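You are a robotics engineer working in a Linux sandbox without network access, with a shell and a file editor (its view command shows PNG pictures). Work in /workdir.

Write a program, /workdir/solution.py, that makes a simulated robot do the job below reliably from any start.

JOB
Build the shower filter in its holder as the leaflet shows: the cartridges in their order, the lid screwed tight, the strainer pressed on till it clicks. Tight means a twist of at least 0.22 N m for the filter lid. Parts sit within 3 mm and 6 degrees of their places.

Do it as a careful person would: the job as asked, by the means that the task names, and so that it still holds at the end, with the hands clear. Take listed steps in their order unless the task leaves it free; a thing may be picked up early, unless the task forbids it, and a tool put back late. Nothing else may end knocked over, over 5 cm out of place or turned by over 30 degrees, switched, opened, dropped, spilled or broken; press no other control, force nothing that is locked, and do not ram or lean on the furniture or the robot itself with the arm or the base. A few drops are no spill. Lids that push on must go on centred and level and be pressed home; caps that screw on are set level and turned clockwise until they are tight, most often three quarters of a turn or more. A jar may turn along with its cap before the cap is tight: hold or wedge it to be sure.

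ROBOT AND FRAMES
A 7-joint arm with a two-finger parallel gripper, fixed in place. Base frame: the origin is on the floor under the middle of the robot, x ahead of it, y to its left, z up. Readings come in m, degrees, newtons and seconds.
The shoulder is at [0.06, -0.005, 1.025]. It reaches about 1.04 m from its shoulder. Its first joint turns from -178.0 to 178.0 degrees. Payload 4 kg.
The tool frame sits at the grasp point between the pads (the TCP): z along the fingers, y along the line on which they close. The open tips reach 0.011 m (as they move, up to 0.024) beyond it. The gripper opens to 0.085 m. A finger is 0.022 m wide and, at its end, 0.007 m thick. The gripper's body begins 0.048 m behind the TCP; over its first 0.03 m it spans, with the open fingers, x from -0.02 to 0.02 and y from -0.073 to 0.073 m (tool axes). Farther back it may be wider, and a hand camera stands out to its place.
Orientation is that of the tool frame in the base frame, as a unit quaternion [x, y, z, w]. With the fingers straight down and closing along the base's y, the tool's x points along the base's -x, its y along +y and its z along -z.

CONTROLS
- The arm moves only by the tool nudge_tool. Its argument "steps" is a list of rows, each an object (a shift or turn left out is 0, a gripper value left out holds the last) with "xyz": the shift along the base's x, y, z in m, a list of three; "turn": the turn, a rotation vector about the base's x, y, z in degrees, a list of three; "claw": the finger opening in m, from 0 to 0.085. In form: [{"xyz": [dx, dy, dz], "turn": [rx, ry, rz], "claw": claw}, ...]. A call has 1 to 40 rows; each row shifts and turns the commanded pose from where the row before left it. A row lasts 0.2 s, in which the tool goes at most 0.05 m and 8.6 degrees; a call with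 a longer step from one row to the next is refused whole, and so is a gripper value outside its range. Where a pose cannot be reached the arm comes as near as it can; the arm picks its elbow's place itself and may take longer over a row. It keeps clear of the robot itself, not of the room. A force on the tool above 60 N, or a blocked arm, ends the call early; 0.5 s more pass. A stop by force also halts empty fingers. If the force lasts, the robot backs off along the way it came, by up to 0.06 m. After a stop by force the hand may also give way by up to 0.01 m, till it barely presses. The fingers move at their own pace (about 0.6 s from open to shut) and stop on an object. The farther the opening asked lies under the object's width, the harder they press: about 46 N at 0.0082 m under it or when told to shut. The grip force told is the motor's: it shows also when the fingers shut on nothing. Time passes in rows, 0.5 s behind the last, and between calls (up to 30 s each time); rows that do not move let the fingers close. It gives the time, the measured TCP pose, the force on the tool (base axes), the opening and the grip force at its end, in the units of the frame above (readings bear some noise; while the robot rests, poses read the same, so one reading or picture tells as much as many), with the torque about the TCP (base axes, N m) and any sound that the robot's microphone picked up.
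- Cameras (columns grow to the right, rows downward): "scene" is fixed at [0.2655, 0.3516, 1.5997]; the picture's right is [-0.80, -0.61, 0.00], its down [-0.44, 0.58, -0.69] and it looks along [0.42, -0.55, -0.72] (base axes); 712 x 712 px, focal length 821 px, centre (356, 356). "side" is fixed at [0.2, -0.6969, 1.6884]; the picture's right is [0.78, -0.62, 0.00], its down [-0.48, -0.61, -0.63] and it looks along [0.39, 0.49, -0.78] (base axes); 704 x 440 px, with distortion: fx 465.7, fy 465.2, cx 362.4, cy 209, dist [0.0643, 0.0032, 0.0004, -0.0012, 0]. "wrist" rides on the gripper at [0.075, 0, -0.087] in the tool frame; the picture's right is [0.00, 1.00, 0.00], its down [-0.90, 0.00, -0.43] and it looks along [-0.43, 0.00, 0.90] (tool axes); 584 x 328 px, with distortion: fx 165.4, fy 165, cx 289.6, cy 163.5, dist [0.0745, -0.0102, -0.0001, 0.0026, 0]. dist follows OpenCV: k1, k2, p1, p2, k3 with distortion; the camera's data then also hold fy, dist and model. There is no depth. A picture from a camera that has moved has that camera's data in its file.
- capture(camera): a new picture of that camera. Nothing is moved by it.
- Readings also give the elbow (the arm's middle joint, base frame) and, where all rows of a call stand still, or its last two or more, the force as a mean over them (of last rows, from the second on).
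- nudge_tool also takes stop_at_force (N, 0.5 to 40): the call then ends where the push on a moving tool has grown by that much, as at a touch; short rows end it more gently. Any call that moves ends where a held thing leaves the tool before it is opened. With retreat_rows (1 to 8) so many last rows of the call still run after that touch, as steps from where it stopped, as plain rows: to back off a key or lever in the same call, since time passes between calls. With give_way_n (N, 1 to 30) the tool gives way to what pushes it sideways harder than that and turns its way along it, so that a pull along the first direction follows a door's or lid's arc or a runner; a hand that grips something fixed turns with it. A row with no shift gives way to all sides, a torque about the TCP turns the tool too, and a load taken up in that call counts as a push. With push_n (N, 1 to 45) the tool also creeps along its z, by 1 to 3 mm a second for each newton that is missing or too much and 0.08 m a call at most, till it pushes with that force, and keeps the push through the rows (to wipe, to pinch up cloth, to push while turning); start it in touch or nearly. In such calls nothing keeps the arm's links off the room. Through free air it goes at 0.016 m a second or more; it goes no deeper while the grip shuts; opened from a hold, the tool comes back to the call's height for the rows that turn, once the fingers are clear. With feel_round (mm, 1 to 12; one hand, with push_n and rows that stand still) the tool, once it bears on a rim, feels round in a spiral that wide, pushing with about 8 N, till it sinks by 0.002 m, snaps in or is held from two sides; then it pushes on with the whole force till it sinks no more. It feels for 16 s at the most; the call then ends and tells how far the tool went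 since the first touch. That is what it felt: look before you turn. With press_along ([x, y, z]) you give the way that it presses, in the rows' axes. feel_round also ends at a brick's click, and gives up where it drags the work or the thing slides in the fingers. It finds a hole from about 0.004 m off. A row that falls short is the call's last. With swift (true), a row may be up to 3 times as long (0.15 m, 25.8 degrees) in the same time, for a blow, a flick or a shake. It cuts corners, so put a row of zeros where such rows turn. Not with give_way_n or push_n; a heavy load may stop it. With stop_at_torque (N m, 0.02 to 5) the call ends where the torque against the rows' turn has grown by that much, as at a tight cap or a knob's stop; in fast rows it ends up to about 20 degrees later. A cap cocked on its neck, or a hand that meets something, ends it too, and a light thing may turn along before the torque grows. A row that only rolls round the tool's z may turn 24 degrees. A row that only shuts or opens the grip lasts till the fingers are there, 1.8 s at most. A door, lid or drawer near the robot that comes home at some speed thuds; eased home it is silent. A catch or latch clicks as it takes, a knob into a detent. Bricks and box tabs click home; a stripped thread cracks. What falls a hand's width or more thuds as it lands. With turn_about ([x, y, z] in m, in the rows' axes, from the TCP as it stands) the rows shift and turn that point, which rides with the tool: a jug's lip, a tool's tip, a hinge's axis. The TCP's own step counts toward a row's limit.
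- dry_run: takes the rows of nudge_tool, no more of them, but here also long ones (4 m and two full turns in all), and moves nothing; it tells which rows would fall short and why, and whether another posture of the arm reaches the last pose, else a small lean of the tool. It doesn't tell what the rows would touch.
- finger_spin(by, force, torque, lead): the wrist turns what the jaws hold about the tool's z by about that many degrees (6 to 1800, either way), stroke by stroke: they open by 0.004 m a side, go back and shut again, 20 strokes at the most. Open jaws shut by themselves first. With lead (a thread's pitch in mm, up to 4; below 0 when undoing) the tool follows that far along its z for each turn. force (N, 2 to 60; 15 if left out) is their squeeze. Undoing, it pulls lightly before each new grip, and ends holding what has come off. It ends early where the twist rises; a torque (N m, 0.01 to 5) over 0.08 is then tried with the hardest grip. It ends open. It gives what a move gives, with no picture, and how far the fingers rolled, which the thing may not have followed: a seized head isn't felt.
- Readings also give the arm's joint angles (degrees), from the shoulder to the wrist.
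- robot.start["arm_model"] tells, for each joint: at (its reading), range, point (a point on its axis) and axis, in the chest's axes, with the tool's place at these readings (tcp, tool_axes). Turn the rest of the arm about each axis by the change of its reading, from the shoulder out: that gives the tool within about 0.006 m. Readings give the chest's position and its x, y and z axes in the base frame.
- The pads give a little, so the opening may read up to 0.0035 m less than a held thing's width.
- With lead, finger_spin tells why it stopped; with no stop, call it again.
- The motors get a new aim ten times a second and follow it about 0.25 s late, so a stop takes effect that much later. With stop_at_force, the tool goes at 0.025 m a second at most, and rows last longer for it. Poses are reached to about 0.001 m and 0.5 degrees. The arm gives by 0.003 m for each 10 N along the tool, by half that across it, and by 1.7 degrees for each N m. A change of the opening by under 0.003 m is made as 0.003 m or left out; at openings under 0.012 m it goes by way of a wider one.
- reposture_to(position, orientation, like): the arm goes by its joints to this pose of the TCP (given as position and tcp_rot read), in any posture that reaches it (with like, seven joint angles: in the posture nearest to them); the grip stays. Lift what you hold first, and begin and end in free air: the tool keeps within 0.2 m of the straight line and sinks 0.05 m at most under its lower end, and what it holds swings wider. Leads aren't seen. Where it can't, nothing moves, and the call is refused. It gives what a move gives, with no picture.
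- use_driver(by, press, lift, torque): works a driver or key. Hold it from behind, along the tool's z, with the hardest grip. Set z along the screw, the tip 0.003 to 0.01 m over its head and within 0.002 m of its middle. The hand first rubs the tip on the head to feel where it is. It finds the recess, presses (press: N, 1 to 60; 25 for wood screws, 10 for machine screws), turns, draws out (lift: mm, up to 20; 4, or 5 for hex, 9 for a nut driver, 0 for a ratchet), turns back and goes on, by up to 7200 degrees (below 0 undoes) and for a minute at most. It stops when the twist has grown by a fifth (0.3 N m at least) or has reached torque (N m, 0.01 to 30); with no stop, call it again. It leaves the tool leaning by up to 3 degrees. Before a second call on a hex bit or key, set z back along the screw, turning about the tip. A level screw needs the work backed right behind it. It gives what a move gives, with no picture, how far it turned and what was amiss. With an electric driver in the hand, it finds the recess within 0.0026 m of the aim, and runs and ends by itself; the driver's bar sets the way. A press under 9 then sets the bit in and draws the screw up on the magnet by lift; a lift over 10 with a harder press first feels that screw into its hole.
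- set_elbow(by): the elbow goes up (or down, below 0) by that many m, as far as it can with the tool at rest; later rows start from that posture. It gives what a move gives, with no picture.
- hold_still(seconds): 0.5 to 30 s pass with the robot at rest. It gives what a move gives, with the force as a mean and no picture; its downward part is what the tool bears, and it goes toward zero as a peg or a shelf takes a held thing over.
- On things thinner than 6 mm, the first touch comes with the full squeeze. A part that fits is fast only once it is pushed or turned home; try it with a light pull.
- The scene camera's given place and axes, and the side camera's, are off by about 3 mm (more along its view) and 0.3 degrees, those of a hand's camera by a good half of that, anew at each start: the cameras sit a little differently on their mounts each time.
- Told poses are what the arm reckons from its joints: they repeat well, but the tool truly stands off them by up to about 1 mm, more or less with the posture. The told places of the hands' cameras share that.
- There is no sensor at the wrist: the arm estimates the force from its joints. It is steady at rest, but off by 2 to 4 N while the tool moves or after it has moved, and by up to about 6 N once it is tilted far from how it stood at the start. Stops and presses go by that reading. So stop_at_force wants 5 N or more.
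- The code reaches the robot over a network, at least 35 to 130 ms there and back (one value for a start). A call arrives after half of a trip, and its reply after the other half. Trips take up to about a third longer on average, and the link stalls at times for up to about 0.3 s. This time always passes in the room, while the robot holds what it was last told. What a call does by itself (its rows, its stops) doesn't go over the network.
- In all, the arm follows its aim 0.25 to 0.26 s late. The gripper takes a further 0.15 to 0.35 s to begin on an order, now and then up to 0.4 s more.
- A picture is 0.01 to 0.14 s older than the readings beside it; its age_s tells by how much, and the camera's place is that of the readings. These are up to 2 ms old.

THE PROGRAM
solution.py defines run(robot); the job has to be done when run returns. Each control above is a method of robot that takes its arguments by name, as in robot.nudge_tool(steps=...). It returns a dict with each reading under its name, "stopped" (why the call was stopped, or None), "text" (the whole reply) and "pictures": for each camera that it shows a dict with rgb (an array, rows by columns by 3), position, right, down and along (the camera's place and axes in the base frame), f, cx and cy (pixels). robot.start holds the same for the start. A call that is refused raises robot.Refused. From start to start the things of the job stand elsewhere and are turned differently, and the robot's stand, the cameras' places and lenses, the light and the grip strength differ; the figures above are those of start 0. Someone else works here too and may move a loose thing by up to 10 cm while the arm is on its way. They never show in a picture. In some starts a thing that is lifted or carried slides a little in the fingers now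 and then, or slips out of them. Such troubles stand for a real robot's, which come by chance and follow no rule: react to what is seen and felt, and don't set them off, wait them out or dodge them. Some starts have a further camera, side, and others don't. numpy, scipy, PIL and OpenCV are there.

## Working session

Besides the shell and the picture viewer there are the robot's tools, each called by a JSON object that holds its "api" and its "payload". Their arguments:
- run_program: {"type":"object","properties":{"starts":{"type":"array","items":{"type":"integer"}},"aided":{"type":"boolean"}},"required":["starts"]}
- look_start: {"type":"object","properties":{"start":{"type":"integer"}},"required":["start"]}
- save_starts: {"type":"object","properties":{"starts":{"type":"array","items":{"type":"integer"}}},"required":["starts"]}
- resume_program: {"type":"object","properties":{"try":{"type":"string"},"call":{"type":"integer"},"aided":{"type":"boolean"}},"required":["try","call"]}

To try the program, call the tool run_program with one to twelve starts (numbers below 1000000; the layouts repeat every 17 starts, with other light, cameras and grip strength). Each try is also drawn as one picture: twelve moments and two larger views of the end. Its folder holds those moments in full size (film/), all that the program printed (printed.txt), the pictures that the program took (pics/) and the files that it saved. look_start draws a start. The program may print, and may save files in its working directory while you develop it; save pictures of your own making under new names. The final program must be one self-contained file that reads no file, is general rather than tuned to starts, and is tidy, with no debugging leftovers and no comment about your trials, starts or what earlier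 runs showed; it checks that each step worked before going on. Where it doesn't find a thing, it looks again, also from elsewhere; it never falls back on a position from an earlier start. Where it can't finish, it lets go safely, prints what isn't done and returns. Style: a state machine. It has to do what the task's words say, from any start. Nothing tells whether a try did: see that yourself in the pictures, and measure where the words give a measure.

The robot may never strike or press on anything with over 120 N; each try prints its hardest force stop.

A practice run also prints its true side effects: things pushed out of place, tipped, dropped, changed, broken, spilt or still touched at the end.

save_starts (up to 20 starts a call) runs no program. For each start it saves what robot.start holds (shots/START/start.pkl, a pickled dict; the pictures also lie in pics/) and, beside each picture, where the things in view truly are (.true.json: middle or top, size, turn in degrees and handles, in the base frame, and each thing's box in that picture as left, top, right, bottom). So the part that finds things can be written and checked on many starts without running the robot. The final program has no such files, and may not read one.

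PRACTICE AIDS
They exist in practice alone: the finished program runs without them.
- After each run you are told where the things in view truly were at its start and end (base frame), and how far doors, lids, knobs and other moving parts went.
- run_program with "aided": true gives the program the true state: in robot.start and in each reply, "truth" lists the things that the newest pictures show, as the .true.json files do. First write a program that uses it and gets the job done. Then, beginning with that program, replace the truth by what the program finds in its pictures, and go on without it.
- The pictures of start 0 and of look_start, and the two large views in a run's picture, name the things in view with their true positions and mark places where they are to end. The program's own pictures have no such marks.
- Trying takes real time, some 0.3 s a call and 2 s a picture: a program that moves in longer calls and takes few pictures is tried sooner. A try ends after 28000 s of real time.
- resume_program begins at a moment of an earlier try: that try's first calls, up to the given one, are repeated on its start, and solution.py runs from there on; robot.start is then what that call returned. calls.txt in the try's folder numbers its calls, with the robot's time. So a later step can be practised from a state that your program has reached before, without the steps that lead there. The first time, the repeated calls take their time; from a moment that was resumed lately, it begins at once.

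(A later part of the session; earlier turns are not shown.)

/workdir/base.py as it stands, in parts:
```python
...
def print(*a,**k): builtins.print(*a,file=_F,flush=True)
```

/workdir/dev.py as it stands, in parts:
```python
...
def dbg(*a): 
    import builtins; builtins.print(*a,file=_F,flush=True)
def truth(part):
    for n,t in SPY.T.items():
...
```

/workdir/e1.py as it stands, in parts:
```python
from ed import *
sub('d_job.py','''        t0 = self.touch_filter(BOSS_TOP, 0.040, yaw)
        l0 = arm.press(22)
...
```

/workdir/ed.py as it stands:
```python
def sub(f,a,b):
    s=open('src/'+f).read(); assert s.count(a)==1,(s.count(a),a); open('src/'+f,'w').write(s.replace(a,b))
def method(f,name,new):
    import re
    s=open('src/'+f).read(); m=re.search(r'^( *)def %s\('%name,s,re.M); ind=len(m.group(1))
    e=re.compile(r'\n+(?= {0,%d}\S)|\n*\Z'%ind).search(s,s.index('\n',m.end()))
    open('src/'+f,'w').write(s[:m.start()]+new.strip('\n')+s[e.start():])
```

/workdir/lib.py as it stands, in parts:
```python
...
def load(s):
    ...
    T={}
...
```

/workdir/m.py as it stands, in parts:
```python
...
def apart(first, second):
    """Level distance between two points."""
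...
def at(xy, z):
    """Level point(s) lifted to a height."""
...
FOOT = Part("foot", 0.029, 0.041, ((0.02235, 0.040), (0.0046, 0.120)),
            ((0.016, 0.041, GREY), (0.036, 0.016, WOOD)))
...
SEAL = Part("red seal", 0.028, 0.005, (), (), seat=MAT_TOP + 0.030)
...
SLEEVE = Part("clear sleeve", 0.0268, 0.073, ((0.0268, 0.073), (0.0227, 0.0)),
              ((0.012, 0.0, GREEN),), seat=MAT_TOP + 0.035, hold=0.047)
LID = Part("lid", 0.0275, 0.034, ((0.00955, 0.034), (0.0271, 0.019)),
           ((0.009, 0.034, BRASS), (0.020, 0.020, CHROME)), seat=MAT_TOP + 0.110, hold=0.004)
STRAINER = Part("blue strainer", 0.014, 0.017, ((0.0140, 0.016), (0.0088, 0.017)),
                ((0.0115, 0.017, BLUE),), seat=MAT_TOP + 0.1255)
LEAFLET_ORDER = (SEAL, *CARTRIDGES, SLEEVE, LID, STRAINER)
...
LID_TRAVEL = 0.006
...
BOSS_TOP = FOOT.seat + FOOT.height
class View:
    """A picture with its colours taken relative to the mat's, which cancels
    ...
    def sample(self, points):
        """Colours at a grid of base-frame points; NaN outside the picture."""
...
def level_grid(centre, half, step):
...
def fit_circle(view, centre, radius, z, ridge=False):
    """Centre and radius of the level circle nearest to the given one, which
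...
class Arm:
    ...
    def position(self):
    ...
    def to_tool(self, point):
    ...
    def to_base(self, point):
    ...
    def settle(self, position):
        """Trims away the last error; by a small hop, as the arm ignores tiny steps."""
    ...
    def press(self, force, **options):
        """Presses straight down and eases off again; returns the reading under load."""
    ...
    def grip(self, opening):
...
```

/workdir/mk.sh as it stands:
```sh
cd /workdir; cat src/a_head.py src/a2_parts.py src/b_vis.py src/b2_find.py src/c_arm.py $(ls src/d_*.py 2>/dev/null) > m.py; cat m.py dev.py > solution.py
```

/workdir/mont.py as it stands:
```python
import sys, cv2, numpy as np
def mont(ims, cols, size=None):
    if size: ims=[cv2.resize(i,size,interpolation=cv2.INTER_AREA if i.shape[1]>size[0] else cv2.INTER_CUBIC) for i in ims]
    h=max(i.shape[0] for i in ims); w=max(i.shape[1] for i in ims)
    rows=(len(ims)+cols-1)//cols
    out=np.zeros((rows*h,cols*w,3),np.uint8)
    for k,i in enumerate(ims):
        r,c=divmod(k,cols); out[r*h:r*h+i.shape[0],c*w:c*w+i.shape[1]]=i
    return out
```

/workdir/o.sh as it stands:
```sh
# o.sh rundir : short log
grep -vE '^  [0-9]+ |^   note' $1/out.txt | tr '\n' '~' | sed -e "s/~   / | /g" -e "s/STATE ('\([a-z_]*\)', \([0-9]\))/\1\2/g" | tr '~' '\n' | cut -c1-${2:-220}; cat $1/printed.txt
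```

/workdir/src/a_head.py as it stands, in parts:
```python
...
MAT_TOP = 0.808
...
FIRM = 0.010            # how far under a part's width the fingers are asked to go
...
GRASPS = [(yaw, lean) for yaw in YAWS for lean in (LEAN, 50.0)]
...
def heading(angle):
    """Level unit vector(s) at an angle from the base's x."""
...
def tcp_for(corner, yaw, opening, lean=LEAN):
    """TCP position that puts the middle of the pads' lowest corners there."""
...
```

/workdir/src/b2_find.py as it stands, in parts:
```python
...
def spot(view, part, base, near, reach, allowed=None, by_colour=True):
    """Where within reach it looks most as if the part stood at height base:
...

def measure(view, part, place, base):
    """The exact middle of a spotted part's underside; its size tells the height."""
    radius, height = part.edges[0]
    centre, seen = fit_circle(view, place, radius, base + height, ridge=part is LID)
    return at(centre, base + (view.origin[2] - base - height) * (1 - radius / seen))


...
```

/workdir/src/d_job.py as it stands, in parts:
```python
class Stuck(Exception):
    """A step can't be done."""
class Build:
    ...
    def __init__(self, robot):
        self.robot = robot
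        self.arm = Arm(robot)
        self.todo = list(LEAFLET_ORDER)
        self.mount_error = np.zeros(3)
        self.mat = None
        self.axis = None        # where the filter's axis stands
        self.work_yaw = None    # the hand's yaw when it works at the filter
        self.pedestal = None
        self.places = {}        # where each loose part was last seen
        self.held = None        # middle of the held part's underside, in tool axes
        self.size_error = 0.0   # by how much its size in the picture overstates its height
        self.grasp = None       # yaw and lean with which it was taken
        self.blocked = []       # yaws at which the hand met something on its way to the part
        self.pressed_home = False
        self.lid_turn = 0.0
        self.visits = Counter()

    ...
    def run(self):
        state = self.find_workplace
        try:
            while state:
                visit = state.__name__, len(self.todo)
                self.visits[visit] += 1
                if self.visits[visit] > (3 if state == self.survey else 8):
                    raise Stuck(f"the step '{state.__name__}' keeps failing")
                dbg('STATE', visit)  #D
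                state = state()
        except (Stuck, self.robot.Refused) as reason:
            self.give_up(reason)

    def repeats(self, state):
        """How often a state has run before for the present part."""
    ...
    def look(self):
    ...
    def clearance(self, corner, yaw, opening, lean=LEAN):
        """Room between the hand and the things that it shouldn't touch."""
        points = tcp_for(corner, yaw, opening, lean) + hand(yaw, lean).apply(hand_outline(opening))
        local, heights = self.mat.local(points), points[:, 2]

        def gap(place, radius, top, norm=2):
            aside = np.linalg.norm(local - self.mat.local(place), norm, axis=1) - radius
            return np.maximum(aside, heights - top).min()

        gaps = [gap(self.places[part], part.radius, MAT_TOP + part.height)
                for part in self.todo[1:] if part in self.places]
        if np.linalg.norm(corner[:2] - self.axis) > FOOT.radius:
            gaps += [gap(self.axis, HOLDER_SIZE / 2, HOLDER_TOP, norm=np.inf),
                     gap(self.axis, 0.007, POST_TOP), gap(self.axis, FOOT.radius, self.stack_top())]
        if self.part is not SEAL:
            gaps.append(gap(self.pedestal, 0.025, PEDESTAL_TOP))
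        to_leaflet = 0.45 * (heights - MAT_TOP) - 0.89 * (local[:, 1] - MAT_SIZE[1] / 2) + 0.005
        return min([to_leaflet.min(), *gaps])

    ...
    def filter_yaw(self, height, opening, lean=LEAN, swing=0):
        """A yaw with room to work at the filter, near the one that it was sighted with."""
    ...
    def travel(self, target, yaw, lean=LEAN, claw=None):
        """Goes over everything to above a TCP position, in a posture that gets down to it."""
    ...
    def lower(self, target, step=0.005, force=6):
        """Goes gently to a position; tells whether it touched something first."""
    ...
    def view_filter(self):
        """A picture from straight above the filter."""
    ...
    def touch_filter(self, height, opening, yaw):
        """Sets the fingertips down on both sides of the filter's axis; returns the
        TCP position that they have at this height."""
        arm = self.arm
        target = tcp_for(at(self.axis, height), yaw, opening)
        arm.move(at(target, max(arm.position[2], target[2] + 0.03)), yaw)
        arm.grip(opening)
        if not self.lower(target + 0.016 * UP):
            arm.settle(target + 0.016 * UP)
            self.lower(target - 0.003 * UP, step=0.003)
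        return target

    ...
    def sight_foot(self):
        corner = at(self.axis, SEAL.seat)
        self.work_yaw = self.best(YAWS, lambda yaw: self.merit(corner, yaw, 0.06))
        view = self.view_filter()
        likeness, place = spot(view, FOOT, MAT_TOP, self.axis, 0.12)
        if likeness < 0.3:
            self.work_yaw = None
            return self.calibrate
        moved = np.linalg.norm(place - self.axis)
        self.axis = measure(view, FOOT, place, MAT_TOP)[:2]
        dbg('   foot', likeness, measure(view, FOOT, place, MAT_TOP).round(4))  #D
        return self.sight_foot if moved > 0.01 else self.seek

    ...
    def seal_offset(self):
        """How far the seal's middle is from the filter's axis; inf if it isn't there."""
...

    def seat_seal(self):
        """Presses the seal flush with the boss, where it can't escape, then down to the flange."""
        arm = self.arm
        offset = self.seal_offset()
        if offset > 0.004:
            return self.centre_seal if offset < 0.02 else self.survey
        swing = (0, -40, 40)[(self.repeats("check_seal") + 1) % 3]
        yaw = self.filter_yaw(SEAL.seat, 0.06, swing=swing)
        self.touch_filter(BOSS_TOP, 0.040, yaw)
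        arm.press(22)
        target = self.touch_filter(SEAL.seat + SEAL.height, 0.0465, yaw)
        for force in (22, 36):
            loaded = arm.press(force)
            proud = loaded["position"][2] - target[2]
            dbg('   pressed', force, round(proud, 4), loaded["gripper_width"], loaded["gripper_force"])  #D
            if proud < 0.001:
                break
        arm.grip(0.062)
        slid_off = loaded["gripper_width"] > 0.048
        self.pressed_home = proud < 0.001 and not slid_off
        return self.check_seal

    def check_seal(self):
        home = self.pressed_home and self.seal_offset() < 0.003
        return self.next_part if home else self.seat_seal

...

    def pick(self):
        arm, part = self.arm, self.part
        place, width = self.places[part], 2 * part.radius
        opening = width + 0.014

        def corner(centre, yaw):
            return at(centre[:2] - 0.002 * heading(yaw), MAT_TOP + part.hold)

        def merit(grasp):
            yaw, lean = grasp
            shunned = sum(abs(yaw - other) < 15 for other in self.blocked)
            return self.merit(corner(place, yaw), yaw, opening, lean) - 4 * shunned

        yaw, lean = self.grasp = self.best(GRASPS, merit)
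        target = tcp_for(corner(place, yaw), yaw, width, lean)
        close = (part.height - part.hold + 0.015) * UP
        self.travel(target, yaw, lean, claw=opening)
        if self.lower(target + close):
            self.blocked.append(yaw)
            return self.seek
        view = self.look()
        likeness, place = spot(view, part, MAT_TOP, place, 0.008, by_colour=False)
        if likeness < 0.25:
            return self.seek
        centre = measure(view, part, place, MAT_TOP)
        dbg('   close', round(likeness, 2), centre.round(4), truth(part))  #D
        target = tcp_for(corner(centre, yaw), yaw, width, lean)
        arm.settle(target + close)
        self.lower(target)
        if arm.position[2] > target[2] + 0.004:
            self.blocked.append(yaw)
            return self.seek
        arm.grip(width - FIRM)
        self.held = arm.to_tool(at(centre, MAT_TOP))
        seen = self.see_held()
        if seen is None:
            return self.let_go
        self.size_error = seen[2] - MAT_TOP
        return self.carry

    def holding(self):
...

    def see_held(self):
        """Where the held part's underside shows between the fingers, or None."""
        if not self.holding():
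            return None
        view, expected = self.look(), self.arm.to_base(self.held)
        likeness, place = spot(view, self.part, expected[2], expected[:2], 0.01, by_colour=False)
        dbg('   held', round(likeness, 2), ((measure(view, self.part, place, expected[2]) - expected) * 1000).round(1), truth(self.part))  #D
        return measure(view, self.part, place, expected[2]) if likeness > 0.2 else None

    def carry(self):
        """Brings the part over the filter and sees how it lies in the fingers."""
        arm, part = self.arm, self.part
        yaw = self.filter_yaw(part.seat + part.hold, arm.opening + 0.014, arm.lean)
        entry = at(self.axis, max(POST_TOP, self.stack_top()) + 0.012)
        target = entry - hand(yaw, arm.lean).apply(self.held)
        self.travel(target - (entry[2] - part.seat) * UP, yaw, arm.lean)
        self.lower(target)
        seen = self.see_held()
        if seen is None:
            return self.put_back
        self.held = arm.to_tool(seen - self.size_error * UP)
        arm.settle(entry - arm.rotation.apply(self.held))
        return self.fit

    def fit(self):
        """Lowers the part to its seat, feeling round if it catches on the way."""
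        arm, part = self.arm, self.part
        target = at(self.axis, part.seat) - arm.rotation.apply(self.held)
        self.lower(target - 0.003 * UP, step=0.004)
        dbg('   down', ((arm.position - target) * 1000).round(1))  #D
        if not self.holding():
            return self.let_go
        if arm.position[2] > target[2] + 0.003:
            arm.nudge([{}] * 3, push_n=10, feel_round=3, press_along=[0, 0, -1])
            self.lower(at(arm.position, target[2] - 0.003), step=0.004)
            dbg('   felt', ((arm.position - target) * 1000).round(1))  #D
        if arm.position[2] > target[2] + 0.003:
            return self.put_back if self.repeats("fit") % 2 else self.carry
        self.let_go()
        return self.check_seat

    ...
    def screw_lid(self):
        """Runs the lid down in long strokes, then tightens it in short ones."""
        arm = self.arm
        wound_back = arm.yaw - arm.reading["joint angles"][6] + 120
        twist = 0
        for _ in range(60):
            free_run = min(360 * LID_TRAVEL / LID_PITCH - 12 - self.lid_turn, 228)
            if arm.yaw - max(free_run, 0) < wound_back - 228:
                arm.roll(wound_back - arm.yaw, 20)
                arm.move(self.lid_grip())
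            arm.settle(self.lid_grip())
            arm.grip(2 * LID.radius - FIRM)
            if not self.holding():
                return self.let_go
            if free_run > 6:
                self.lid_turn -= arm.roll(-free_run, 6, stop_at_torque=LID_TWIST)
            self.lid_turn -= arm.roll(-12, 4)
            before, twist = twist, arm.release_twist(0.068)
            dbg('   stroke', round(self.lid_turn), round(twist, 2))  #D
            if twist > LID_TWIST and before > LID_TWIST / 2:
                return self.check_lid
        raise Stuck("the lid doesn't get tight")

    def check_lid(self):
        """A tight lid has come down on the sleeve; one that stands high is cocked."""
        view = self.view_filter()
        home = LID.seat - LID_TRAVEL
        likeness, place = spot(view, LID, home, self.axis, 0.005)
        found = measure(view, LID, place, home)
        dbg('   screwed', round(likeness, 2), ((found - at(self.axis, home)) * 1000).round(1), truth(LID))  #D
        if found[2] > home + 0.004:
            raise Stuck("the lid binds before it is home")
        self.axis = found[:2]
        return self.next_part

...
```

```bash
cd /workdir && grep -E "^  (9[0-9]|10[0-9]|12[2-9]|13[0-3]|21[5-9]|22[0-9]) " runs/031_start6/out.txt | sed -e 's/M \[[^]]*\]//' -e 's/J \[[^]]*\]//' | cut -c1-170; cat lib.py | head -60
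```

```text
  90 fit_seal/touch_down/move t 115.5 [0.5434, -0.0942, 0.8818] F [0.0, 0.3, -1.4]  w 0.0044 33.2  
  91 fit_seal/touch_down/move t 116.7 [0.5432, -0.0939, 0.8761] F [0.5, 0.4, -0.3]  w 0.0044 33.5  
  92 fit_seal/touch_down/move t 117.5 [0.5434, -0.0939, 0.8749] F [0.1, 0.1, 0.7]  w 0.0044 33.6  
  93 fit_seal/grip t 118.7 [0.5427, -0.0928, 0.8752] F [0.2, 2.7, 0.7]  w 0.0129 0.1  
  94 fit_seal/move t 120.0 [0.5434, -0.0931, 0.8866] F [0.0, 0.6, -1.4]  w 0.0129 0.0  
  95 seat_seal/seal_offset/view_filter/travel/rise/move t 121.6 [0.5431, -0.094, 1.0136] F [1.7, 0.4, -0.6]  w 0.0129 0.0  
  96 seat_seal/seal_offset/view_filter/travel/can_follow dry_run {'stopped': None, 'text': 'every row is in reach', 'every row is in reach': ''}
  97 seat_seal/seal_offset/view_filter/travel/move t 123.1 [0.5605, -0.1111, 1.0126] F [0.8, 1.3, -0.2]  w 0.0747 0.1  
  98 seat_seal/seal_offset/view_filter/move t 123.9 [0.5608, -0.1112, 0.9874] F [0.8, 2.6, 2.2]  w 0.0747 0.0  
  99 seat_seal/seal_offset/view_filter/look PIC 13 wrist
  100 seat_seal/touch_filter/move t 124.8 [0.5592, -0.1114, 0.9871] F [0.9, 2.7, 0.4]  w 0.0747 0.0  
  101 seat_seal/touch_filter/grip t 126.0 [0.5593, -0.1114, 0.9872] F [1.0, 1.2, 0.4]  w 0.04 0.1  
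  102 seat_seal/touch_filter/lower/move t 130.5 [0.5597, -0.1111, 0.8905] F [0.2, -0.1, 0.6]  w 0.04 0.1  
  103 seat_seal/touch_filter/settle t 131.5 [0.5594, -0.1121, 0.8909] F [0.0, 0.6, -0.9]  w 0.04 0.1  
  104 seat_seal/touch_filter/settle t 132.5 [0.5601, -0.1115, 0.8895] F [1.4, 0.3, -0.9]  w 0.04 0.1  
  105 seat_seal/touch_filter/settle t 133.4 [0.5587, -0.1123, 0.89] F [0.9, 0.3, 0.0]  w 0.04 0.1  
  106 seat_seal/touch_filter/lower/move t 135.7 [0.5588, -0.1107, 0.8745] F [1.5, 0.7, 1.1]  w 0.04 0.4  stopped in row 7: the force on the tool changed by as much as was
  107 seat_seal/press t 138.2 [0.56, -0.111, 0.8719] F [-3.3, 2.0, 22.8]  w 0.0422 8.4  
  108 seat_seal/press t 140.0 [0.5598, -0.1118, 0.8725] F [3.3, 0.2, 2.1]  w 0.0403 1.2  
  109 seat_seal/touch_filter/move t 140.8 [0.5599, -0.1108, 0.8968] F [0.5, 1.9, -1.3]  w 0.04 0.0  
  122 seat_seal/touch_filter/grip t 158.5 [0.559, -0.1114, 0.9869] F [0.4, 1.6, 0.4]  w 0.04 0.1  
  123 seat_seal/touch_filter/lower/move t 163.1 [0.5589, -0.1105, 0.8909] F [1.2, 2.1, 1.2]  w 0.04 0.1  
  124 seat_seal/touch_filter/settle t 164.1 [0.5593, -0.1111, 0.8899] F [1.8, 2.4, 1.3]  w 0.04 0.0  
  125 seat_seal/touch_filter/lower/move t 166.0 [0.5597, -0.1114, 0.8728] F [2.0, 2.9, 4.0]  w 0.0403 0.8  
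  126 seat_seal/press t 168.6 [0.5602, -0.1111, 0.8713] F [-2.0, 2.8, 22.1]  w 0.0422 18.3  
  127 seat_seal/press t 171.0 [0.5596, -0.1114, 0.8743] F [1.6, 1.5, 0.2]  w 0.0403 0.1  stopped in row 6: the held thing left the tool; the commanded pose is now the mea
  128 seat_seal/touch_filter/move t 171.6 [0.559, -0.1112, 0.893] F [1.8, 0.9, -0.9]  w 0.0403 0.0  stopped in row 1: the held thing left the tool; the commanded pose is 
  129 seat_seal/touch_filter/grip t 172.6 [0.559, -0.1112, 0.8926] F [1.6, -0.1, 0.4]  w 0.0462 0.0  
  130 seat_seal/touch_filter/lower/move t 173.5 [0.5599, -0.1104, 0.8832] F [2.3, 2.0, 1.2]  w 0.0462 0.1  
  131 seat_seal/touch_filter/settle t 174.5 [0.5604, -0.1113, 0.8843] F [1.2, 1.8, 0.8]  w 0.0462 0.0  
  132 seat_seal/touch_filter/settle t 175.5 [0.5591, -0.1112, 0.8832] F [1.4, 1.5, 0.6]  w 0.0462 0.1  
  133 seat_seal/touch_filter/settle t 176.5 [0.5598, -0.1102, 0.8827] F [1.6, 1.2, 0.4]  w 0.0462 0.1  
  215 seat_seal/touch_filter/settle t 294.4 [0.5622, -0.1131, 0.8901] F [-0.6, -1.2, -0.9]  w 0.0403 0.1  
  216 seat_seal/touch_filter/settle t 295.3 [0.5611, -0.1142, 0.8899] F [-0.8, 0.6, -0.1]  w 0.0403 0.1  
  217 seat_seal/touch_filter/settle t 296.3 [0.5625, -0.1136, 0.89] F [0.3, -0.5, -0.4]  w 0.0403 0.0  
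  218 seat_seal/touch_filter/lower/move t 298.3 [0.5617, -0.1131, 0.8729] F [-0.8, 0.7, 2.2]  w 0.0403 0.3  
  219 seat_seal/press t 300.9 [0.5614, -0.1129, 0.8712] F [-6.7, 1.0, 22.8]  w 0.0425 18.9  
  220 seat_seal/press t 302.7 [0.5613, -0.113, 0.8743] F [-0.9, 0.5, 2.7]  w 0.0366 2.0  
  221 seat_seal/touch_filter/move t 303.4 [0.5617, -0.1134, 0.8963] F [-0.3, 0.9, -1.1]  w 0.0403 0.2  stopped in row 1: the held thing left the tool; the commanded pose 
  222 seat_seal/touch_filter/grip t 304.4 [0.5617, -0.1133, 0.8962] F [-0.3, 1.4, -1.1]  w 0.0462 0.1  
  223 seat_seal/touch_filter/lower/move t 305.6 [0.5617, -0.1131, 0.8833] F [-0.1, -0.3, 0.2]  w 0.0462 0.0  
  224 seat_seal/touch_filter/lower/move t 307.9 [0.5617, -0.1128, 0.8672] F [-0.5, 0.3, 1.1]  w 0.0462 0.2  stopped in row 7: the force on the tool changed by as much as 
  225 seat_seal/press t 310.5 [0.5627, -0.1131, 0.8664] F [-5.4, 0.1, 21.8]  w 0.0481 5.5  
  226 seat_seal/press t 312.2 [0.5624, -0.1133, 0.8671] F [-0.2, -0.6, 3.1]  w 0.0462 1.0  
  227 seat_seal/grip t 313.4 [0.5623, -0.113, 0.8659] F [-0.3, -0.2, -0.4]  w 0.0625 0.0  
  228 seat_seal/seal_offset/view_filter/travel/rise/move t 315.6 [0.5623, -0.1132, 1.0125] F [-0.2, -0.8, -1.0]  w 0.0625 0.1  
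  229 seat_seal/seal_offset/view_filter/travel/can_follow dry_run {'stopped': None, 'text': 'every row is in reach', 'every row is in reach': ''}
import pickle, json, numpy as np, cv2, glob
from mont import mont
def load(s):
    st=pickle.load(open(f'shots/{s}/start.pkl','rb'))
    T={}
    for c in st['pictures']:
        for t in json.load(open(f'shots/{s}/pics/000_{c}.true.json'))['things']:
            if 'size' in t: T[t['name']]=t
    return st,T
def proj(p,X):
    X=np.asarray(X,float)-np.asarray(p['position'])
    z=X@np.asarray(p['along']); x=X@np.asarray(p['right'])/z; y=X@np.asarray(p['down'])/z
    if 'dist' in p:
        k1,k2,p1,p2,k3=p['dist']; r2=x*x+y*y; g=1+k1*r2+k2*r2*r2+k3*r2**3
        x,y=x*g+2*p1*x*y+p2*(r2+2*x*x), y*g+p1*(r2+2*y*y)+2*p2*x*y
    return np.stack([p['cx']+p['f']*x,p['cy']+p.get('fy',p['f'])*y],-1)
def sideview(p,c,z0,z1,half=.035,ppm=8000):
    c=np.array(c,float); d=c-p['position']; d[2]=0; d/=np.linalg.norm(d); u=np.array([d[1],-d[0],0])
    U,Z=np.meshgrid(np.arange(-half,half,1/ppm),np.arange(z1,z0,-1/ppm))
    X=c*[1,1,0]+U[...,None]*u+Z[...,None]*np.array([0,0,1.])
    uv=proj(p,X).astype(np.float32)
    im=cv2.remap(p['rgb'][...,::-1].copy(),uv[...,0],uv[...,1],cv2.INTER_CUBIC)
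    im=np.clip(im*1.4,0,255).astype(np.uint8)
    for z in np.arange(np.ceil(z0*200)/200,z1,.005):
        r=int(round((z1-z)*ppm)); 
        for x in np.arange(-half,half,.005): cv2.circle(im,(int(round((x+half)*ppm)),r),1,(0,255,255) if abs(x)>1e-6 else (0,0,255),-1)
        cv2.putText(im,'%.0f'%(z*1000),(0,r+4),0,.4,(255,255,255))
    return im
def plan(p,c,z,half=.04,n=380,gain=1.6):
    g=np.linspace(half,-half,n); X,Y=np.meshgrid(c[0]+g,c[1]+g,indexing='ij')
    uv=proj(p,np.dstack([X,Y,X*0+z])).astype(np.float32)
    im=cv2.remap(p['rgb'][...,::-1].copy(),uv[...,0],uv[...,1],cv2.INTER_CUBIC)
    im=(255*np.clip(im/255*gain,0,1)**.7).astype(np.uint8)
    for r in np.arange(0,half,.005):
        cv2.circle(im,(int(round((n-1)/2+r/half*(n-1)/2)),n//2),1,(0,255,255),-1)
    return im
```

```bash
cd /workdir && cat > c12.py <<'EOF'
import pickle,sys,numpy as np,cv2
from m import *
L=pickle.load(open('runs/031_start1/log.pkl','rb'))
ims=[]
for who,p in L:
    if 'see_held' in who and p['w']<0.03:
        t=p['truth']['blue strainer']; c=np.array(t['centre']); z=t['foot_top_z'][0]
        v=View(p); g=level_grid(c[:2],0.022,0.00012)
        im=np.nan_to_num(v.sample(at(g,z+0.016)))*np.array([60,100,70])
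        ims.append(np.clip(im,0,255).astype(np.uint8)[:360,:360])
print(len(ims))
ims=ims[:8]
cv2.imwrite('v.png',np.vstack([np.hstack(ims[:4]),np.hstack(ims[4:8])])[...,::-1])
EOF
python3 c12.py
```

```text
8
```

View /workdir/v.png

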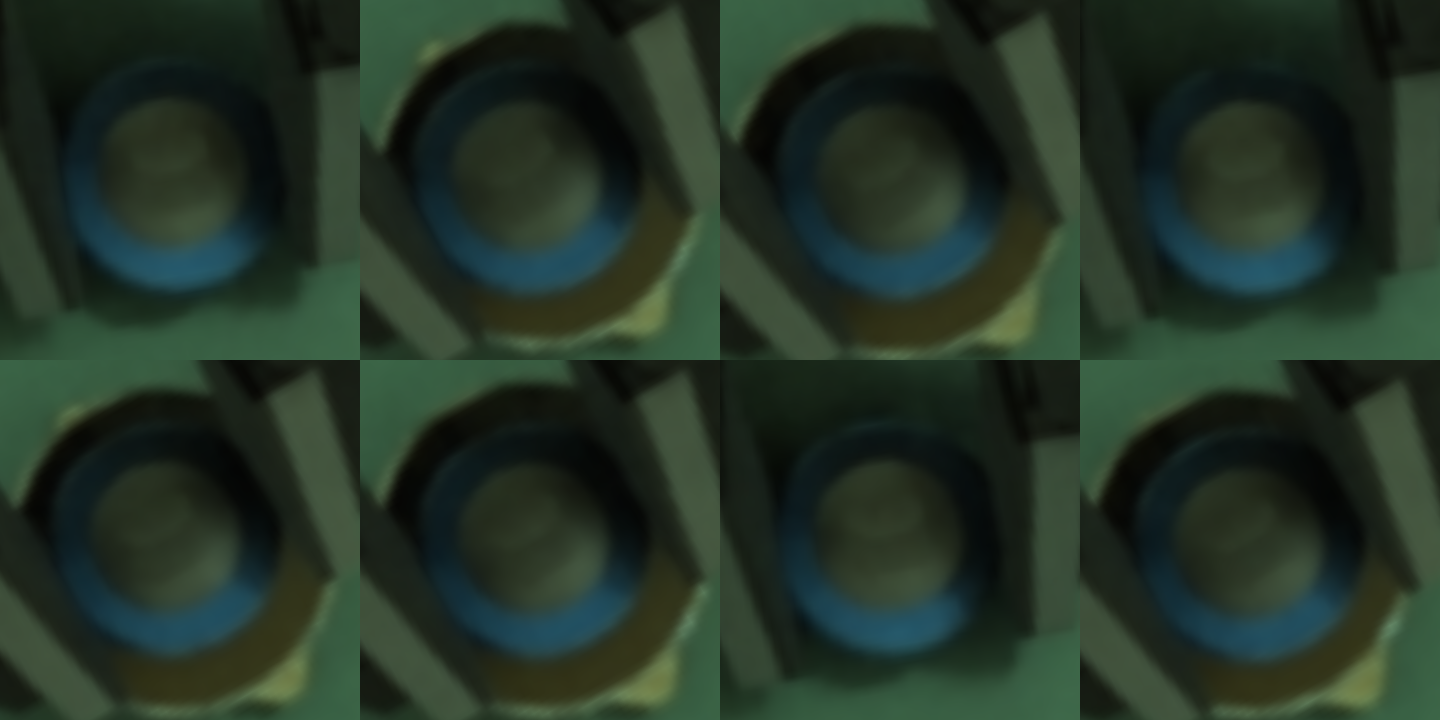

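```bash
cd /workdir && cat > c13.py <<'EOF'
import pickle,sys,glob,numpy as np,cv2,collections
from m import *
np.set_printoptions(precision=1,suppress=True,linewidth=200)
names={'white cartridge':'white filter cartridge','black cartridge':'black filter cartridge','orange cartridge':'orange filter cartridge','clear sleeve':'clear sleeve','lid':'filter lid','blue strainer':'blue strainer'}
R=collections.defaultdict(list)
for f in sorted(glob.glob('runs/02[3-5]*/log.pkl')+glob.glob('runs/03[1-9]*/log.pkl')):
  for who,p in pickle.load(open(f,'rb')):
    if not('see_held' in who or who.startswith(('pick/look','carry','check_seat'))): continue
    v=View(p)
    best=None
    for part in LEAFLET_ORDER[1:]:
        t=p['truth'].get(names[part.name])
        if t and names[part.name] in p['seen'] and apart(np.array(t['centre']),np.array(p['tcp']))<0.02: best=part,t
    if not best: continue
    part,t=best; c=np.array(t['centre'][:2]); z=t['foot_top_z'][0]
    for k,(r,h) in enumerate(part.edges):
        cc,seen=fit_circle(v,c,r,z+h,ridge=part is LID and k==0)
        R[part.name,k,who.split('/')[0]+('H' if 'held' in who else '')].append([*(cc-c)*1000,1000*(v.origin[2]-z-h)*(1-r/seen)])
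for k in sorted(R):
    a=np.array(R[k]); print(k,len(a),'mean',a.mean(0),'sd',a.std(0),'z range',a[:,2].min().round(1),a[:,2].max().round(1))
EOF
python3 c13.py
```

```text
('black cartridge', 0, 'carry') 9 mean [-0.1 -0.3 -1.9] sd [1.1 0.7 3.1] z range -6.4 1.8
('black cartridge', 0, 'carryH') 7 mean [-0.4 -0.3  0.9] sd [0.7 1.4 1.5] z range -1.3 3.8
('black cartridge', 0, 'check_seat') 16 mean [-0.  -0.1 -2.5] sd [1.3 1.4 3.7] z range -11.5 1.9
('black cartridge', 0, 'pick') 27 mean [ 0.2 -0.9 -2.2] sd [1.2 1.2 3.2] z range -6.4 4.9
('black cartridge', 0, 'pickH') 7 mean [-0.6  0.1  0.9] sd [1.2 1.  1.2] z range -1.3 2.2
('black cartridge', 1, 'carry') 9 mean [  0.3  -0.1 -11. ] sd [ 0.5  0.4 11.2] z range -40.2 0.8
('black cartridge', 1, 'carryH') 7 mean [-0.1 -0.2 -8.1] sd [0.9 1.1 5.5] z range -15.2 1.5
('black cartridge', 1, 'check_seat') 16 mean [-0.5 -0.2 17.5] sd [ 1.3  1.5 13.1] z range -32.0 27.8
('black cartridge', 1, 'pick') 27 mean [ 0.2 -0.8 -3. ] sd [ 1.2  1.1 11.3] z range -30.6 17.0
('black cartridge', 1, 'pickH') 7 mean [-0.3 -0.  -2.7] sd [1.1 1.1 5.2] z range -13.7 2.5
('blue strainer', 0, 'carry') 4 mean [ 0.5 -0.4 -4. ] sd [1.2 0.4 3.3] z range -9.1 0.1
('blue strainer', 0, 'carryH') 11 mean [-0.4 -0.7 -1.4] sd [0.6 1.2 2.5] z range -5.9 2.8
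('blue strainer', 0, 'check_seat') 11 mean [-0.2 -0.3  0.5] sd [1.1 1.  3.8] z range -9.6 4.5
('blue strainer', 0, 'pick') 13 mean [-0.2 -0.7 -0.7] sd [1.2 1.  2.5] z range -7.1 2.2
('blue strainer', 0, 'pickH') 9 mean [-0.5 -0.3 -2.3] sd [0.8 0.9 2. ] z range -5.9 0.8
('blue strainer', 1, 'carry') 4 mean [ 0.6 -0.6  1.8] sd [1.1 0.8 2.5] z range -0.7 5.6
('blue strainer', 1, 'carryH') 11 mean [-0.5 -0.9  2.6] sd [0.5 1.2 1.3] z range 1.1 5.2
('blue strainer', 1, 'check_seat') 11 mean [-0.1 -0.5  3.2] sd [1.1 1.  2.1] z range 0.9 6.8
('blue strainer', 1, 'pick') 13 mean [-0.2 -0.7  5.3] sd [1.2 0.9 6.3] z range -0.0 25.8
('blue strainer', 1, 'pickH') 9 mean [-0.7 -0.6  3.2] sd [0.8 0.9 1.4] z range 1.4 5.7
('clear sleeve', 0, 'carry') 15 mean [-0.7 -0.8 -0.1] sd [1.  0.6 2.3] z range -4.7 2.1
('clear sleeve', 0, 'carryH') 7 mean [-0.6 -0.4  0.7] sd [0.8 1.3 1.3] z range -1.4 2.3
('clear sleeve', 0, 'check_seat') 15 mean [ 0.2  0.  -2.4] sd [1.3 1.  4.9] z range -16.1 2.7
('clear sleeve', 0, 'pick') 18 mean [-0.2 -0.9 -0.3] sd [0.9 1.2 2.5] z range -6.1 2.6
('clear sleeve', 0, 'pickH') 9 mean [-0.5 -0.5  0.2] sd [0.5 1.1 1.8] z range -4.1 2.1
('clear sleeve', 1, 'carry') 15 mean [-0.6 -1.  -0. ] sd [1.  0.9 5.9] z range -20.6 3.4
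('clear sleeve', 1, 'carryH') 7 mean [-0.1 -0.8 -6. ] sd [0.8 0.9 5.7] z range -12.7 3.0
('clear sleeve', 1, 'check_seat') 15 mean [-1.  -0.  30.7] sd [ 2.1  1.4 18.4] z range -0.7 50.7
('clear sleeve', 1, 'pick') 18 mean [ 0.1 -1.  -1. ] sd [1.1 1.4 2.6] z range -5.8 2.0
('clear sleeve', 1, 'pickH') 9 mean [-0.1 -1.1  1.8] sd [0.9 1.2 1. ] z range 0.4 3.7
('lid', 0, 'carry') 8 mean [-0.4 -0.  -1.5] sd [0.9 0.6 2.9] z range -5.1 2.2
('lid', 0, 'carryH') 7 mean [-0.4 -0.5 -2.5] sd [0.7 1.  5.1] z range -12.9 2.2
('lid', 0, 'check_seat') 15 mean [-0.1 -0.2 -0.2] sd [1.  1.3 4.9] z range -6.5 15.5
('lid', 0, 'pick') 19 mean [ 0.2  0.  -1.1] sd [1.1 0.9 4.4] z range -7.3 14.0
('lid', 0, 'pickH') 7 mean [-0.3 -0.4 -1.6] sd [1.  0.6 4.3] z range -11.7 1.8
('lid', 1, 'carry') 8 mean [ 0.3 -0.1 -1.5] sd [0.8 0.5 3.9] z range -6.0 3.1
('lid', 1, 'carryH') 7 mean [-0.2 -0.2 -0.2] sd [0.4 0.9 1.5] z range -2.1 1.8
('lid', 1, 'check_seat') 15 mean [ 0.7  0.5 -1.2] sd [1.2 1.  4.1] z range -11.0 4.1
('lid', 1, 'pick') 19 mean [ 1.1 -0.3 -0.8] sd [1.3 0.6 3.3] z range -6.1 7.6
('lid', 1, 'pickH') 7 mean [ 0.3 -0.3 -0.3] sd [0.9 0.6 1.3] z range -2.4 1.1
('orange cartridge', 0, 'carry') 9 mean [-0.3 -0.  -0.9] sd [1.1 0.4 3. ] z range -4.8 2.4
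('orange cartridge', 0, 'carryH') 7 mean [-0.6 -0.3  0.1] sd [0.7 1.4 1.6] z range -2.1 2.0
('orange cartridge', 0, 'check_seat') 19 mean [-0.1  0.4  4. ] sd [1.4 0.8 3.3] z range -1.8 10.8
('orange cartridge', 0, 'pick') 16 mean [-0.  -0.4  0.8] sd [1.5 1.2 2.6] z range -2.8 5.5
('orange cartridge', 0, 'pickH') 7 mean [-0.6 -0.1  0.4] sd [0.9 1.3 1.2] z range -1.6 1.9
('orange cartridge', 1, 'carry') 9 mean [ 0.2  0.2 -5.4] sd [1.2 0.3 5.3] z range -13.4 1.8
('orange cartridge', 1, 'carryH') 7 mean [-0.2 -0.  -0.9] sd [0.8 1.1 7. ] z range -8.4 9.9
('orange cartridge', 1, 'check_seat') 19 mean [-0.2  0.2 27.8] sd [ 1.1  1.  19.9] z range -45.0 40.5
('orange cartridge', 1, 'pick') 16 mean [  0.   -0.4 -10.7] sd [1.4 1.2 5.4] z range -20.8 -2.4
('orange cartridge', 1, 'pickH') 7 mean [-0.4 -0.2 -5.9] sd [0.9 1.4 3.5] z range -11.8 -0.9
('white cartridge', 0, 'carry') 17 mean [ 0.1  0.7 -1.1] sd [0.9 0.8 1.9] z range -5.0 1.8
('white cartridge', 0, 'carryH') 7 mean [-0.4 -0.1  0. ] sd [0.8 1.3 1.4] z range -1.8 2.2
('white cartridge', 0, 'check_seat') 17 mean [0.  0.3 2.4] sd [1.5 1.  2.7] z range -0.8 7.3
('white cartridge', 0, 'pick') 17 mean [-0.  -0.1  0.1] sd [1.2 1.  3. ] z range -8.0 3.8
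('white cartridge', 0, 'pickH') 7 mean [-0.4 -0.3  0.4] sd [1.1 0.7 1.2] z range -1.4 2.0
('white cartridge', 1, 'carry') 17 mean [ 0.4  0.7 -5.1] sd [0.6 0.5 7.2] z range -23.9 3.9
('white cartridge', 1, 'carryH') 7 mean [ 0.3  0.4 -9.4] sd [0.6 0.5 7. ] z range -16.6 1.0
('white cartridge', 1, 'check_seat') 17 mean [-0.3 -0.3 21.3] sd [ 1.1  1.1 29.6] z range -40.8 52.9
('white cartridge', 1, 'pick') 17 mean [-0.1 -0.2 -6.6] sd [1.1 1.  7.8] z range -17.7 15.9
('white cartridge', 1, 'pickH') 7 mean [ 0.1 -0.5 -4.6] sd [1.2 0.7 4.5] z range -13.0 0.1
```

```bash
cd /workdir && grep -E "^  (23[3-9]|24[0-9]|25[0-3]) " runs/031_start6/out.txt | sed -e 's/M \[[^]]*\]//' -e 's/J \[[^]]*\]//' | cut -c1-170; for d in runs/02[3-5]* runs/031*; do sh o.sh $d 300 | grep -E '^carry[2-6]' | grep -oE 'z0\.[0-9]+ tilt [0-9]+'; done | sort | uniq -c
```

```text
  233 seat_seal/touch_filter/move t 320.0 [0.5596, -0.1115, 0.9876] F [1.6, 1.5, 0.2]  w 0.0755 0.0  
  234 seat_seal/touch_filter/grip t 321.2 [0.5604, -0.1123, 0.9874] F [1.4, 1.5, 0.1]  w 0.0403 0.1  
  235 seat_seal/touch_filter/lower/move t 325.8 [0.5598, -0.1118, 0.8892] F [1.8, 0.9, 0.2]  w 0.0403 0.1  
  236 seat_seal/touch_filter/settle t 326.7 [0.56, -0.112, 0.8904] F [0.0, 0.1, 0.9]  w 0.0403 0.0  
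  237 seat_seal/touch_filter/settle t 327.7 [0.5598, -0.1117, 0.8906] F [1.3, -0.1, 0.1]  w 0.0403 0.1  
  238 seat_seal/touch_filter/settle t 328.7 [0.5594, -0.1115, 0.8897] F [0.5, -0.2, 1.0]  w 0.0403 0.2  
  239 seat_seal/touch_filter/lower/move t 330.7 [0.5594, -0.1118, 0.8722] F [1.2, -0.7, 4.2]  w 0.0407 0.7  
  240 seat_seal/press t 333.2 [0.5596, -0.1112, 0.87] F [-0.2, 2.6, 21.3]  w 0.0437 18.3  
  241 seat_seal/press t 335.0 [0.5596, -0.1114, 0.8701] F [1.7, 1.3, 4.4]  w 0.0437 18.6  
  242 seat_seal/touch_filter/move t 335.9 [0.5596, -0.1112, 0.8967] F [0.3, 0.7, -1.9]  w 0.0437 17.6  
  243 seat_seal/touch_filter/grip t 337.2 [0.5599, -0.1114, 0.8966] F [1.6, 0.3, -0.5]  w 0.0466 0.1  
  244 seat_seal/touch_filter/lower/move t 338.4 [0.5598, -0.1123, 0.8833] F [-0.3, -1.0, 2.6]  w 0.0466 0.4  
  245 seat_seal/touch_filter/settle t 339.4 [0.56, -0.111, 0.8843] F [0.3, 0.4, 3.6]  w 0.0466 0.4  
  246 seat_seal/touch_filter/settle t 340.3 [0.5597, -0.1118, 0.8835] F [-0.1, -0.2, 5.3]  w 0.0474 0.6  
  247 seat_seal/touch_filter/settle t 341.3 [0.5609, -0.1109, 0.8832] F [0.7, -0.3, 3.5]  w 0.0474 0.9  
  248 seat_seal/touch_filter/lower/move t 342.6 [0.5612, -0.1108, 0.8806] F [1.6, -0.9, 1.3]  w 0.0481 3.5  stopped in row 3: the force on the tool changed by as much as 
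  249 seat_seal/press t 345.1 [0.5613, -0.1109, 0.8796] F [-3.3, 0.5, 21.5]  w 0.0488 6.4  
  250 seat_seal/press t 346.9 [0.5615, -0.1109, 0.8799] F [1.0, -0.6, 3.1]  w 0.0485 4.0  
  251 seat_seal/press t 349.5 [0.561, -0.1111, 0.8793] F [-7.3, 2.0, 37.1]  w 0.0492 6.7  
  252 seat_seal/press t 351.2 [0.5612, -0.111, 0.8801] F [0.5, -1.4, 5.9]  w 0.0485 4.5  
  253 seat_seal/grip t 352.4 [0.5607, -0.1104, 0.8794] F [1.5, 0.8, 0.1]  w 0.0622 0.1  
      1 z0.936 tilt 1
      1 z0.937 tilt 1
      9 z0.939 tilt 0
     10 z0.939 tilt 1
      1 z0.939 tilt 4
     34 z0.940 tilt 0
     13 z0.940 tilt 1
     11 z0.941 tilt 0
      3 z0.941 tilt 1
      2 z0.942 tilt 0
      7 z0.943 tilt 2
      1 z0.944 tilt 1
```

```bash
cd /workdir && cat > e2.py <<'EOF'
from ed import *
f='d_job.py'
sub(f,'''        self.size_error = 0.0   # by how much its size in the picture overstates its height
''','')
sub(f,'''        self.held = None        # middle of the held''','''        self.stand = None       # middle of the underside of the part to be taken next
        self.held = None        # middle of the held''')
sub(f,"(3 if state == self.survey else 8)","MOST_VISITS")
sub('a_head.py','''UP = np''','''MOST_VISITS = 10        # to one state for one part
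UP = np''')
method(f,'seat_seal','''
    def seat_seal(self):
        """Presses the seal flush with the boss, where it can't escape, then down to the
        flange. The fingers open before they rise, lest they take the foot along."""
        arm = self.arm
        offset = self.seal_offset()
        if offset > 0.004:
            return self.centre_seal if offset < 0.02 else self.survey
        attempt = self.repeats("check_seal") + 1
        yaw = self.filter_yaw(SEAL.seat, 0.06, swing=(0, 40, -40)[attempt % 3])
        self.touch_filter(BOSS_TOP, 0.040, yaw)
        arm.press(22)
        arm.grip(0.056)
        target = self.touch_filter(SEAL.seat + SEAL.height, 0.0465, yaw)
        for force in (22, 36):
            loaded = arm.press(force)
            proud = loaded["position"][2] - target[2]
            dbg('   pressed', force, round(proud, 4), loaded["gripper_width"], loaded["gripper_force"])  #D
            if proud < 0.001:
                break
        arm.grip(0.062)
        forced_apart = loaded["gripper_force"] > 8 and attempt < 2
        self.pressed_home = proud < 0.001 and not forced_apart
        return self.check_seal
''')
sub(f,'''        if self.part is not SEAL:
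            return self.pick
''','''        if self.part is not SEAL:
            self.stand = at(place, MAT_TOP)
            return self.pick
''')
method(f,'pick','''
    def pick(self):
        arm, part = self.arm, self.part
        place, base, width = self.stand[:2], self.stand[2], 2 * part.radius
        opening = width + 0.014

        def corner(centre, yaw):
            return at(centre - 0.002 * heading(yaw), base + part.hold)

        def merit(grasp):
            yaw, lean = grasp
            shunned = sum(abs(yaw - other) < 15 for other in self.blocked)
            return self.merit(corner(place, yaw), yaw, opening, lean) - 4 * shunned

        yaw, lean = self.best(GRASPS, merit)
        target = tcp_for(corner(place, yaw), yaw, width, lean)
        close = (part.height - part.hold + 0.015) * UP
        self.travel(target, yaw, lean, claw=opening)
        if self.lower(target + close):
            self.blocked.append(yaw)
            return self.seek
        view = self.look()
        likeness, place = spot(view, part, base, place, 0.008, by_colour=False)
        if likeness < 0.25:
            return self.seek
        centre = measure(view, part, place, base)
        dbg('   close', round(likeness, 2), centre.round(4), truth(part))  #D
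        target = tcp_for(corner(centre, yaw), yaw, width, lean)
        arm.settle(target + close)
        self.lower(target)
        if arm.position[2] > target[2] + 0.004:
            self.blocked.append(yaw)
            return self.seek
        arm.grip(width - FIRM)
        self.held = arm.to_tool(at(centre, base))
        if base == MAT_TOP:
            self.grasp = yaw, lean
        return self.carry if self.holding() else self.let_go
''')
method(f,'see_held','''
    def see_held(self):
        """Where the held part's underside shows between the fingers, or None."""
        if not self.holding():
            return None
        view, expected = self.look(), self.arm.to_base(self.held)
        likeness, place = spot(view, self.part, expected[2], expected[:2], 0.01, by_colour=False)
        dbg('   held', round(likeness, 2), ((measure(view, self.part, place, expected[2]) - expected[:2]) * 1000).round(1), truth(self.part))  #D
        if likeness < 0.2:
            return None
        return at(measure(view, self.part, place, expected[2]), expected[2])
''')
sub(f,"arm.to_tool(seen - self.size_error * UP)","arm.to_tool(seen)")
sub(f,'''        if arm.position[2] > target[2] + 0.003:
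            return self.put_back''','''        if arm.position[2] > target[2] + 0.008:
            return self.put_back''')
method(f,'check_seat','''
    def feel_top(self, seat):
        """By how much the part on the filter stands above a seat, felt with the fingertips."""
        radius = self.part.edges[0][0]
        target = self.touch_filter(seat + self.part.height, 2 * radius - 0.012, self.work_yaw)
        dbg('   top', round(1000 * (self.arm.position[2] - target[2]), 1), self.arm.reading['force'][2])  #D
        return self.arm.position[2] - target[2]

    def check_seat(self):
        """Sees that the part is on the filter, and feels that it is down on its seat."""
        part = self.part
        view = self.view_filter()
        likeness, place = spot(view, part, part.seat, self.axis, 0.008, by_colour=part is not SLEEVE)
        dbg('   seat', round(likeness, 2), ((place - self.axis) * 1000).round(1), truth(part))  #D
        proud = self.feel_top(part.seat) if likeness > 0.12 else -np.inf
        if proud < -0.0035:
            return self.seek
        if proud > 0.003 or (part is LID and apart(place, self.axis) > 0.004):
            self.stand = at(place, part.seat + proud)
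            return self.pick
        return {LID: self.reach_lid, STRAINER: self.press_strainer}.get(part, self.next_part)
''')
sub(f,'''            self.lower(target - 0.003 * UP, step=0.003)
        return target''','''            self.lower(target - 0.005 * UP, step=0.003)
        return target''')
method(f,'check_lid','''
    def check_lid(self):
        """A tight lid has come down on the sleeve; one that stands high is cocked."""
        view = self.view_filter()
        home = LID.seat - LID_TRAVEL
        self.axis = measure(view, LID, spot(view, LID, home, self.axis, 0.005)[1], home)
        dbg('   screwed', self.axis, truth(LID))  #D
        if self.feel_top(home) > 0.0035:
            raise Stuck("the lid binds before it is home")
        return self.next_part
''')
sub(f,'''        self.axis = measure(view, FOOT, place, MAT_TOP)[:2]
        dbg('   foot', likeness, measure(view, FOOT, place, MAT_TOP).round(4))  #D''','''        self.axis = measure(view, FOOT, place, MAT_TOP)
        dbg('   foot', likeness, self.axis, truth(FOOT))  #D''')
method('b2_find.py','measure','''
def measure(view, part, place, base):
    """The exact middle of a spotted part."""
    radius, height = part.edges[0]
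    return fit_circle(view, place, radius, base + height, ridge=part is LID)[0]
''')
EOF
python3 e2.py && sh mk.sh && python3 -c "import m" && cat > r.py <<'EOF'
# r.py NNN : verdict from the last logged truth
import sys,glob,pickle,numpy as np
W={'red seal':.841,'white filter cartridge':.859,'black filter cartridge':.879,'orange filter cartridge':.899,'clear sleeve':.880,'filter lid':.929,'blue strainer':.941}
EOF
ls runs/031_start0
```

```text
calls.txt
film
film.png
log.pkl
out.txt
pics
printed.txt
solution.py
```

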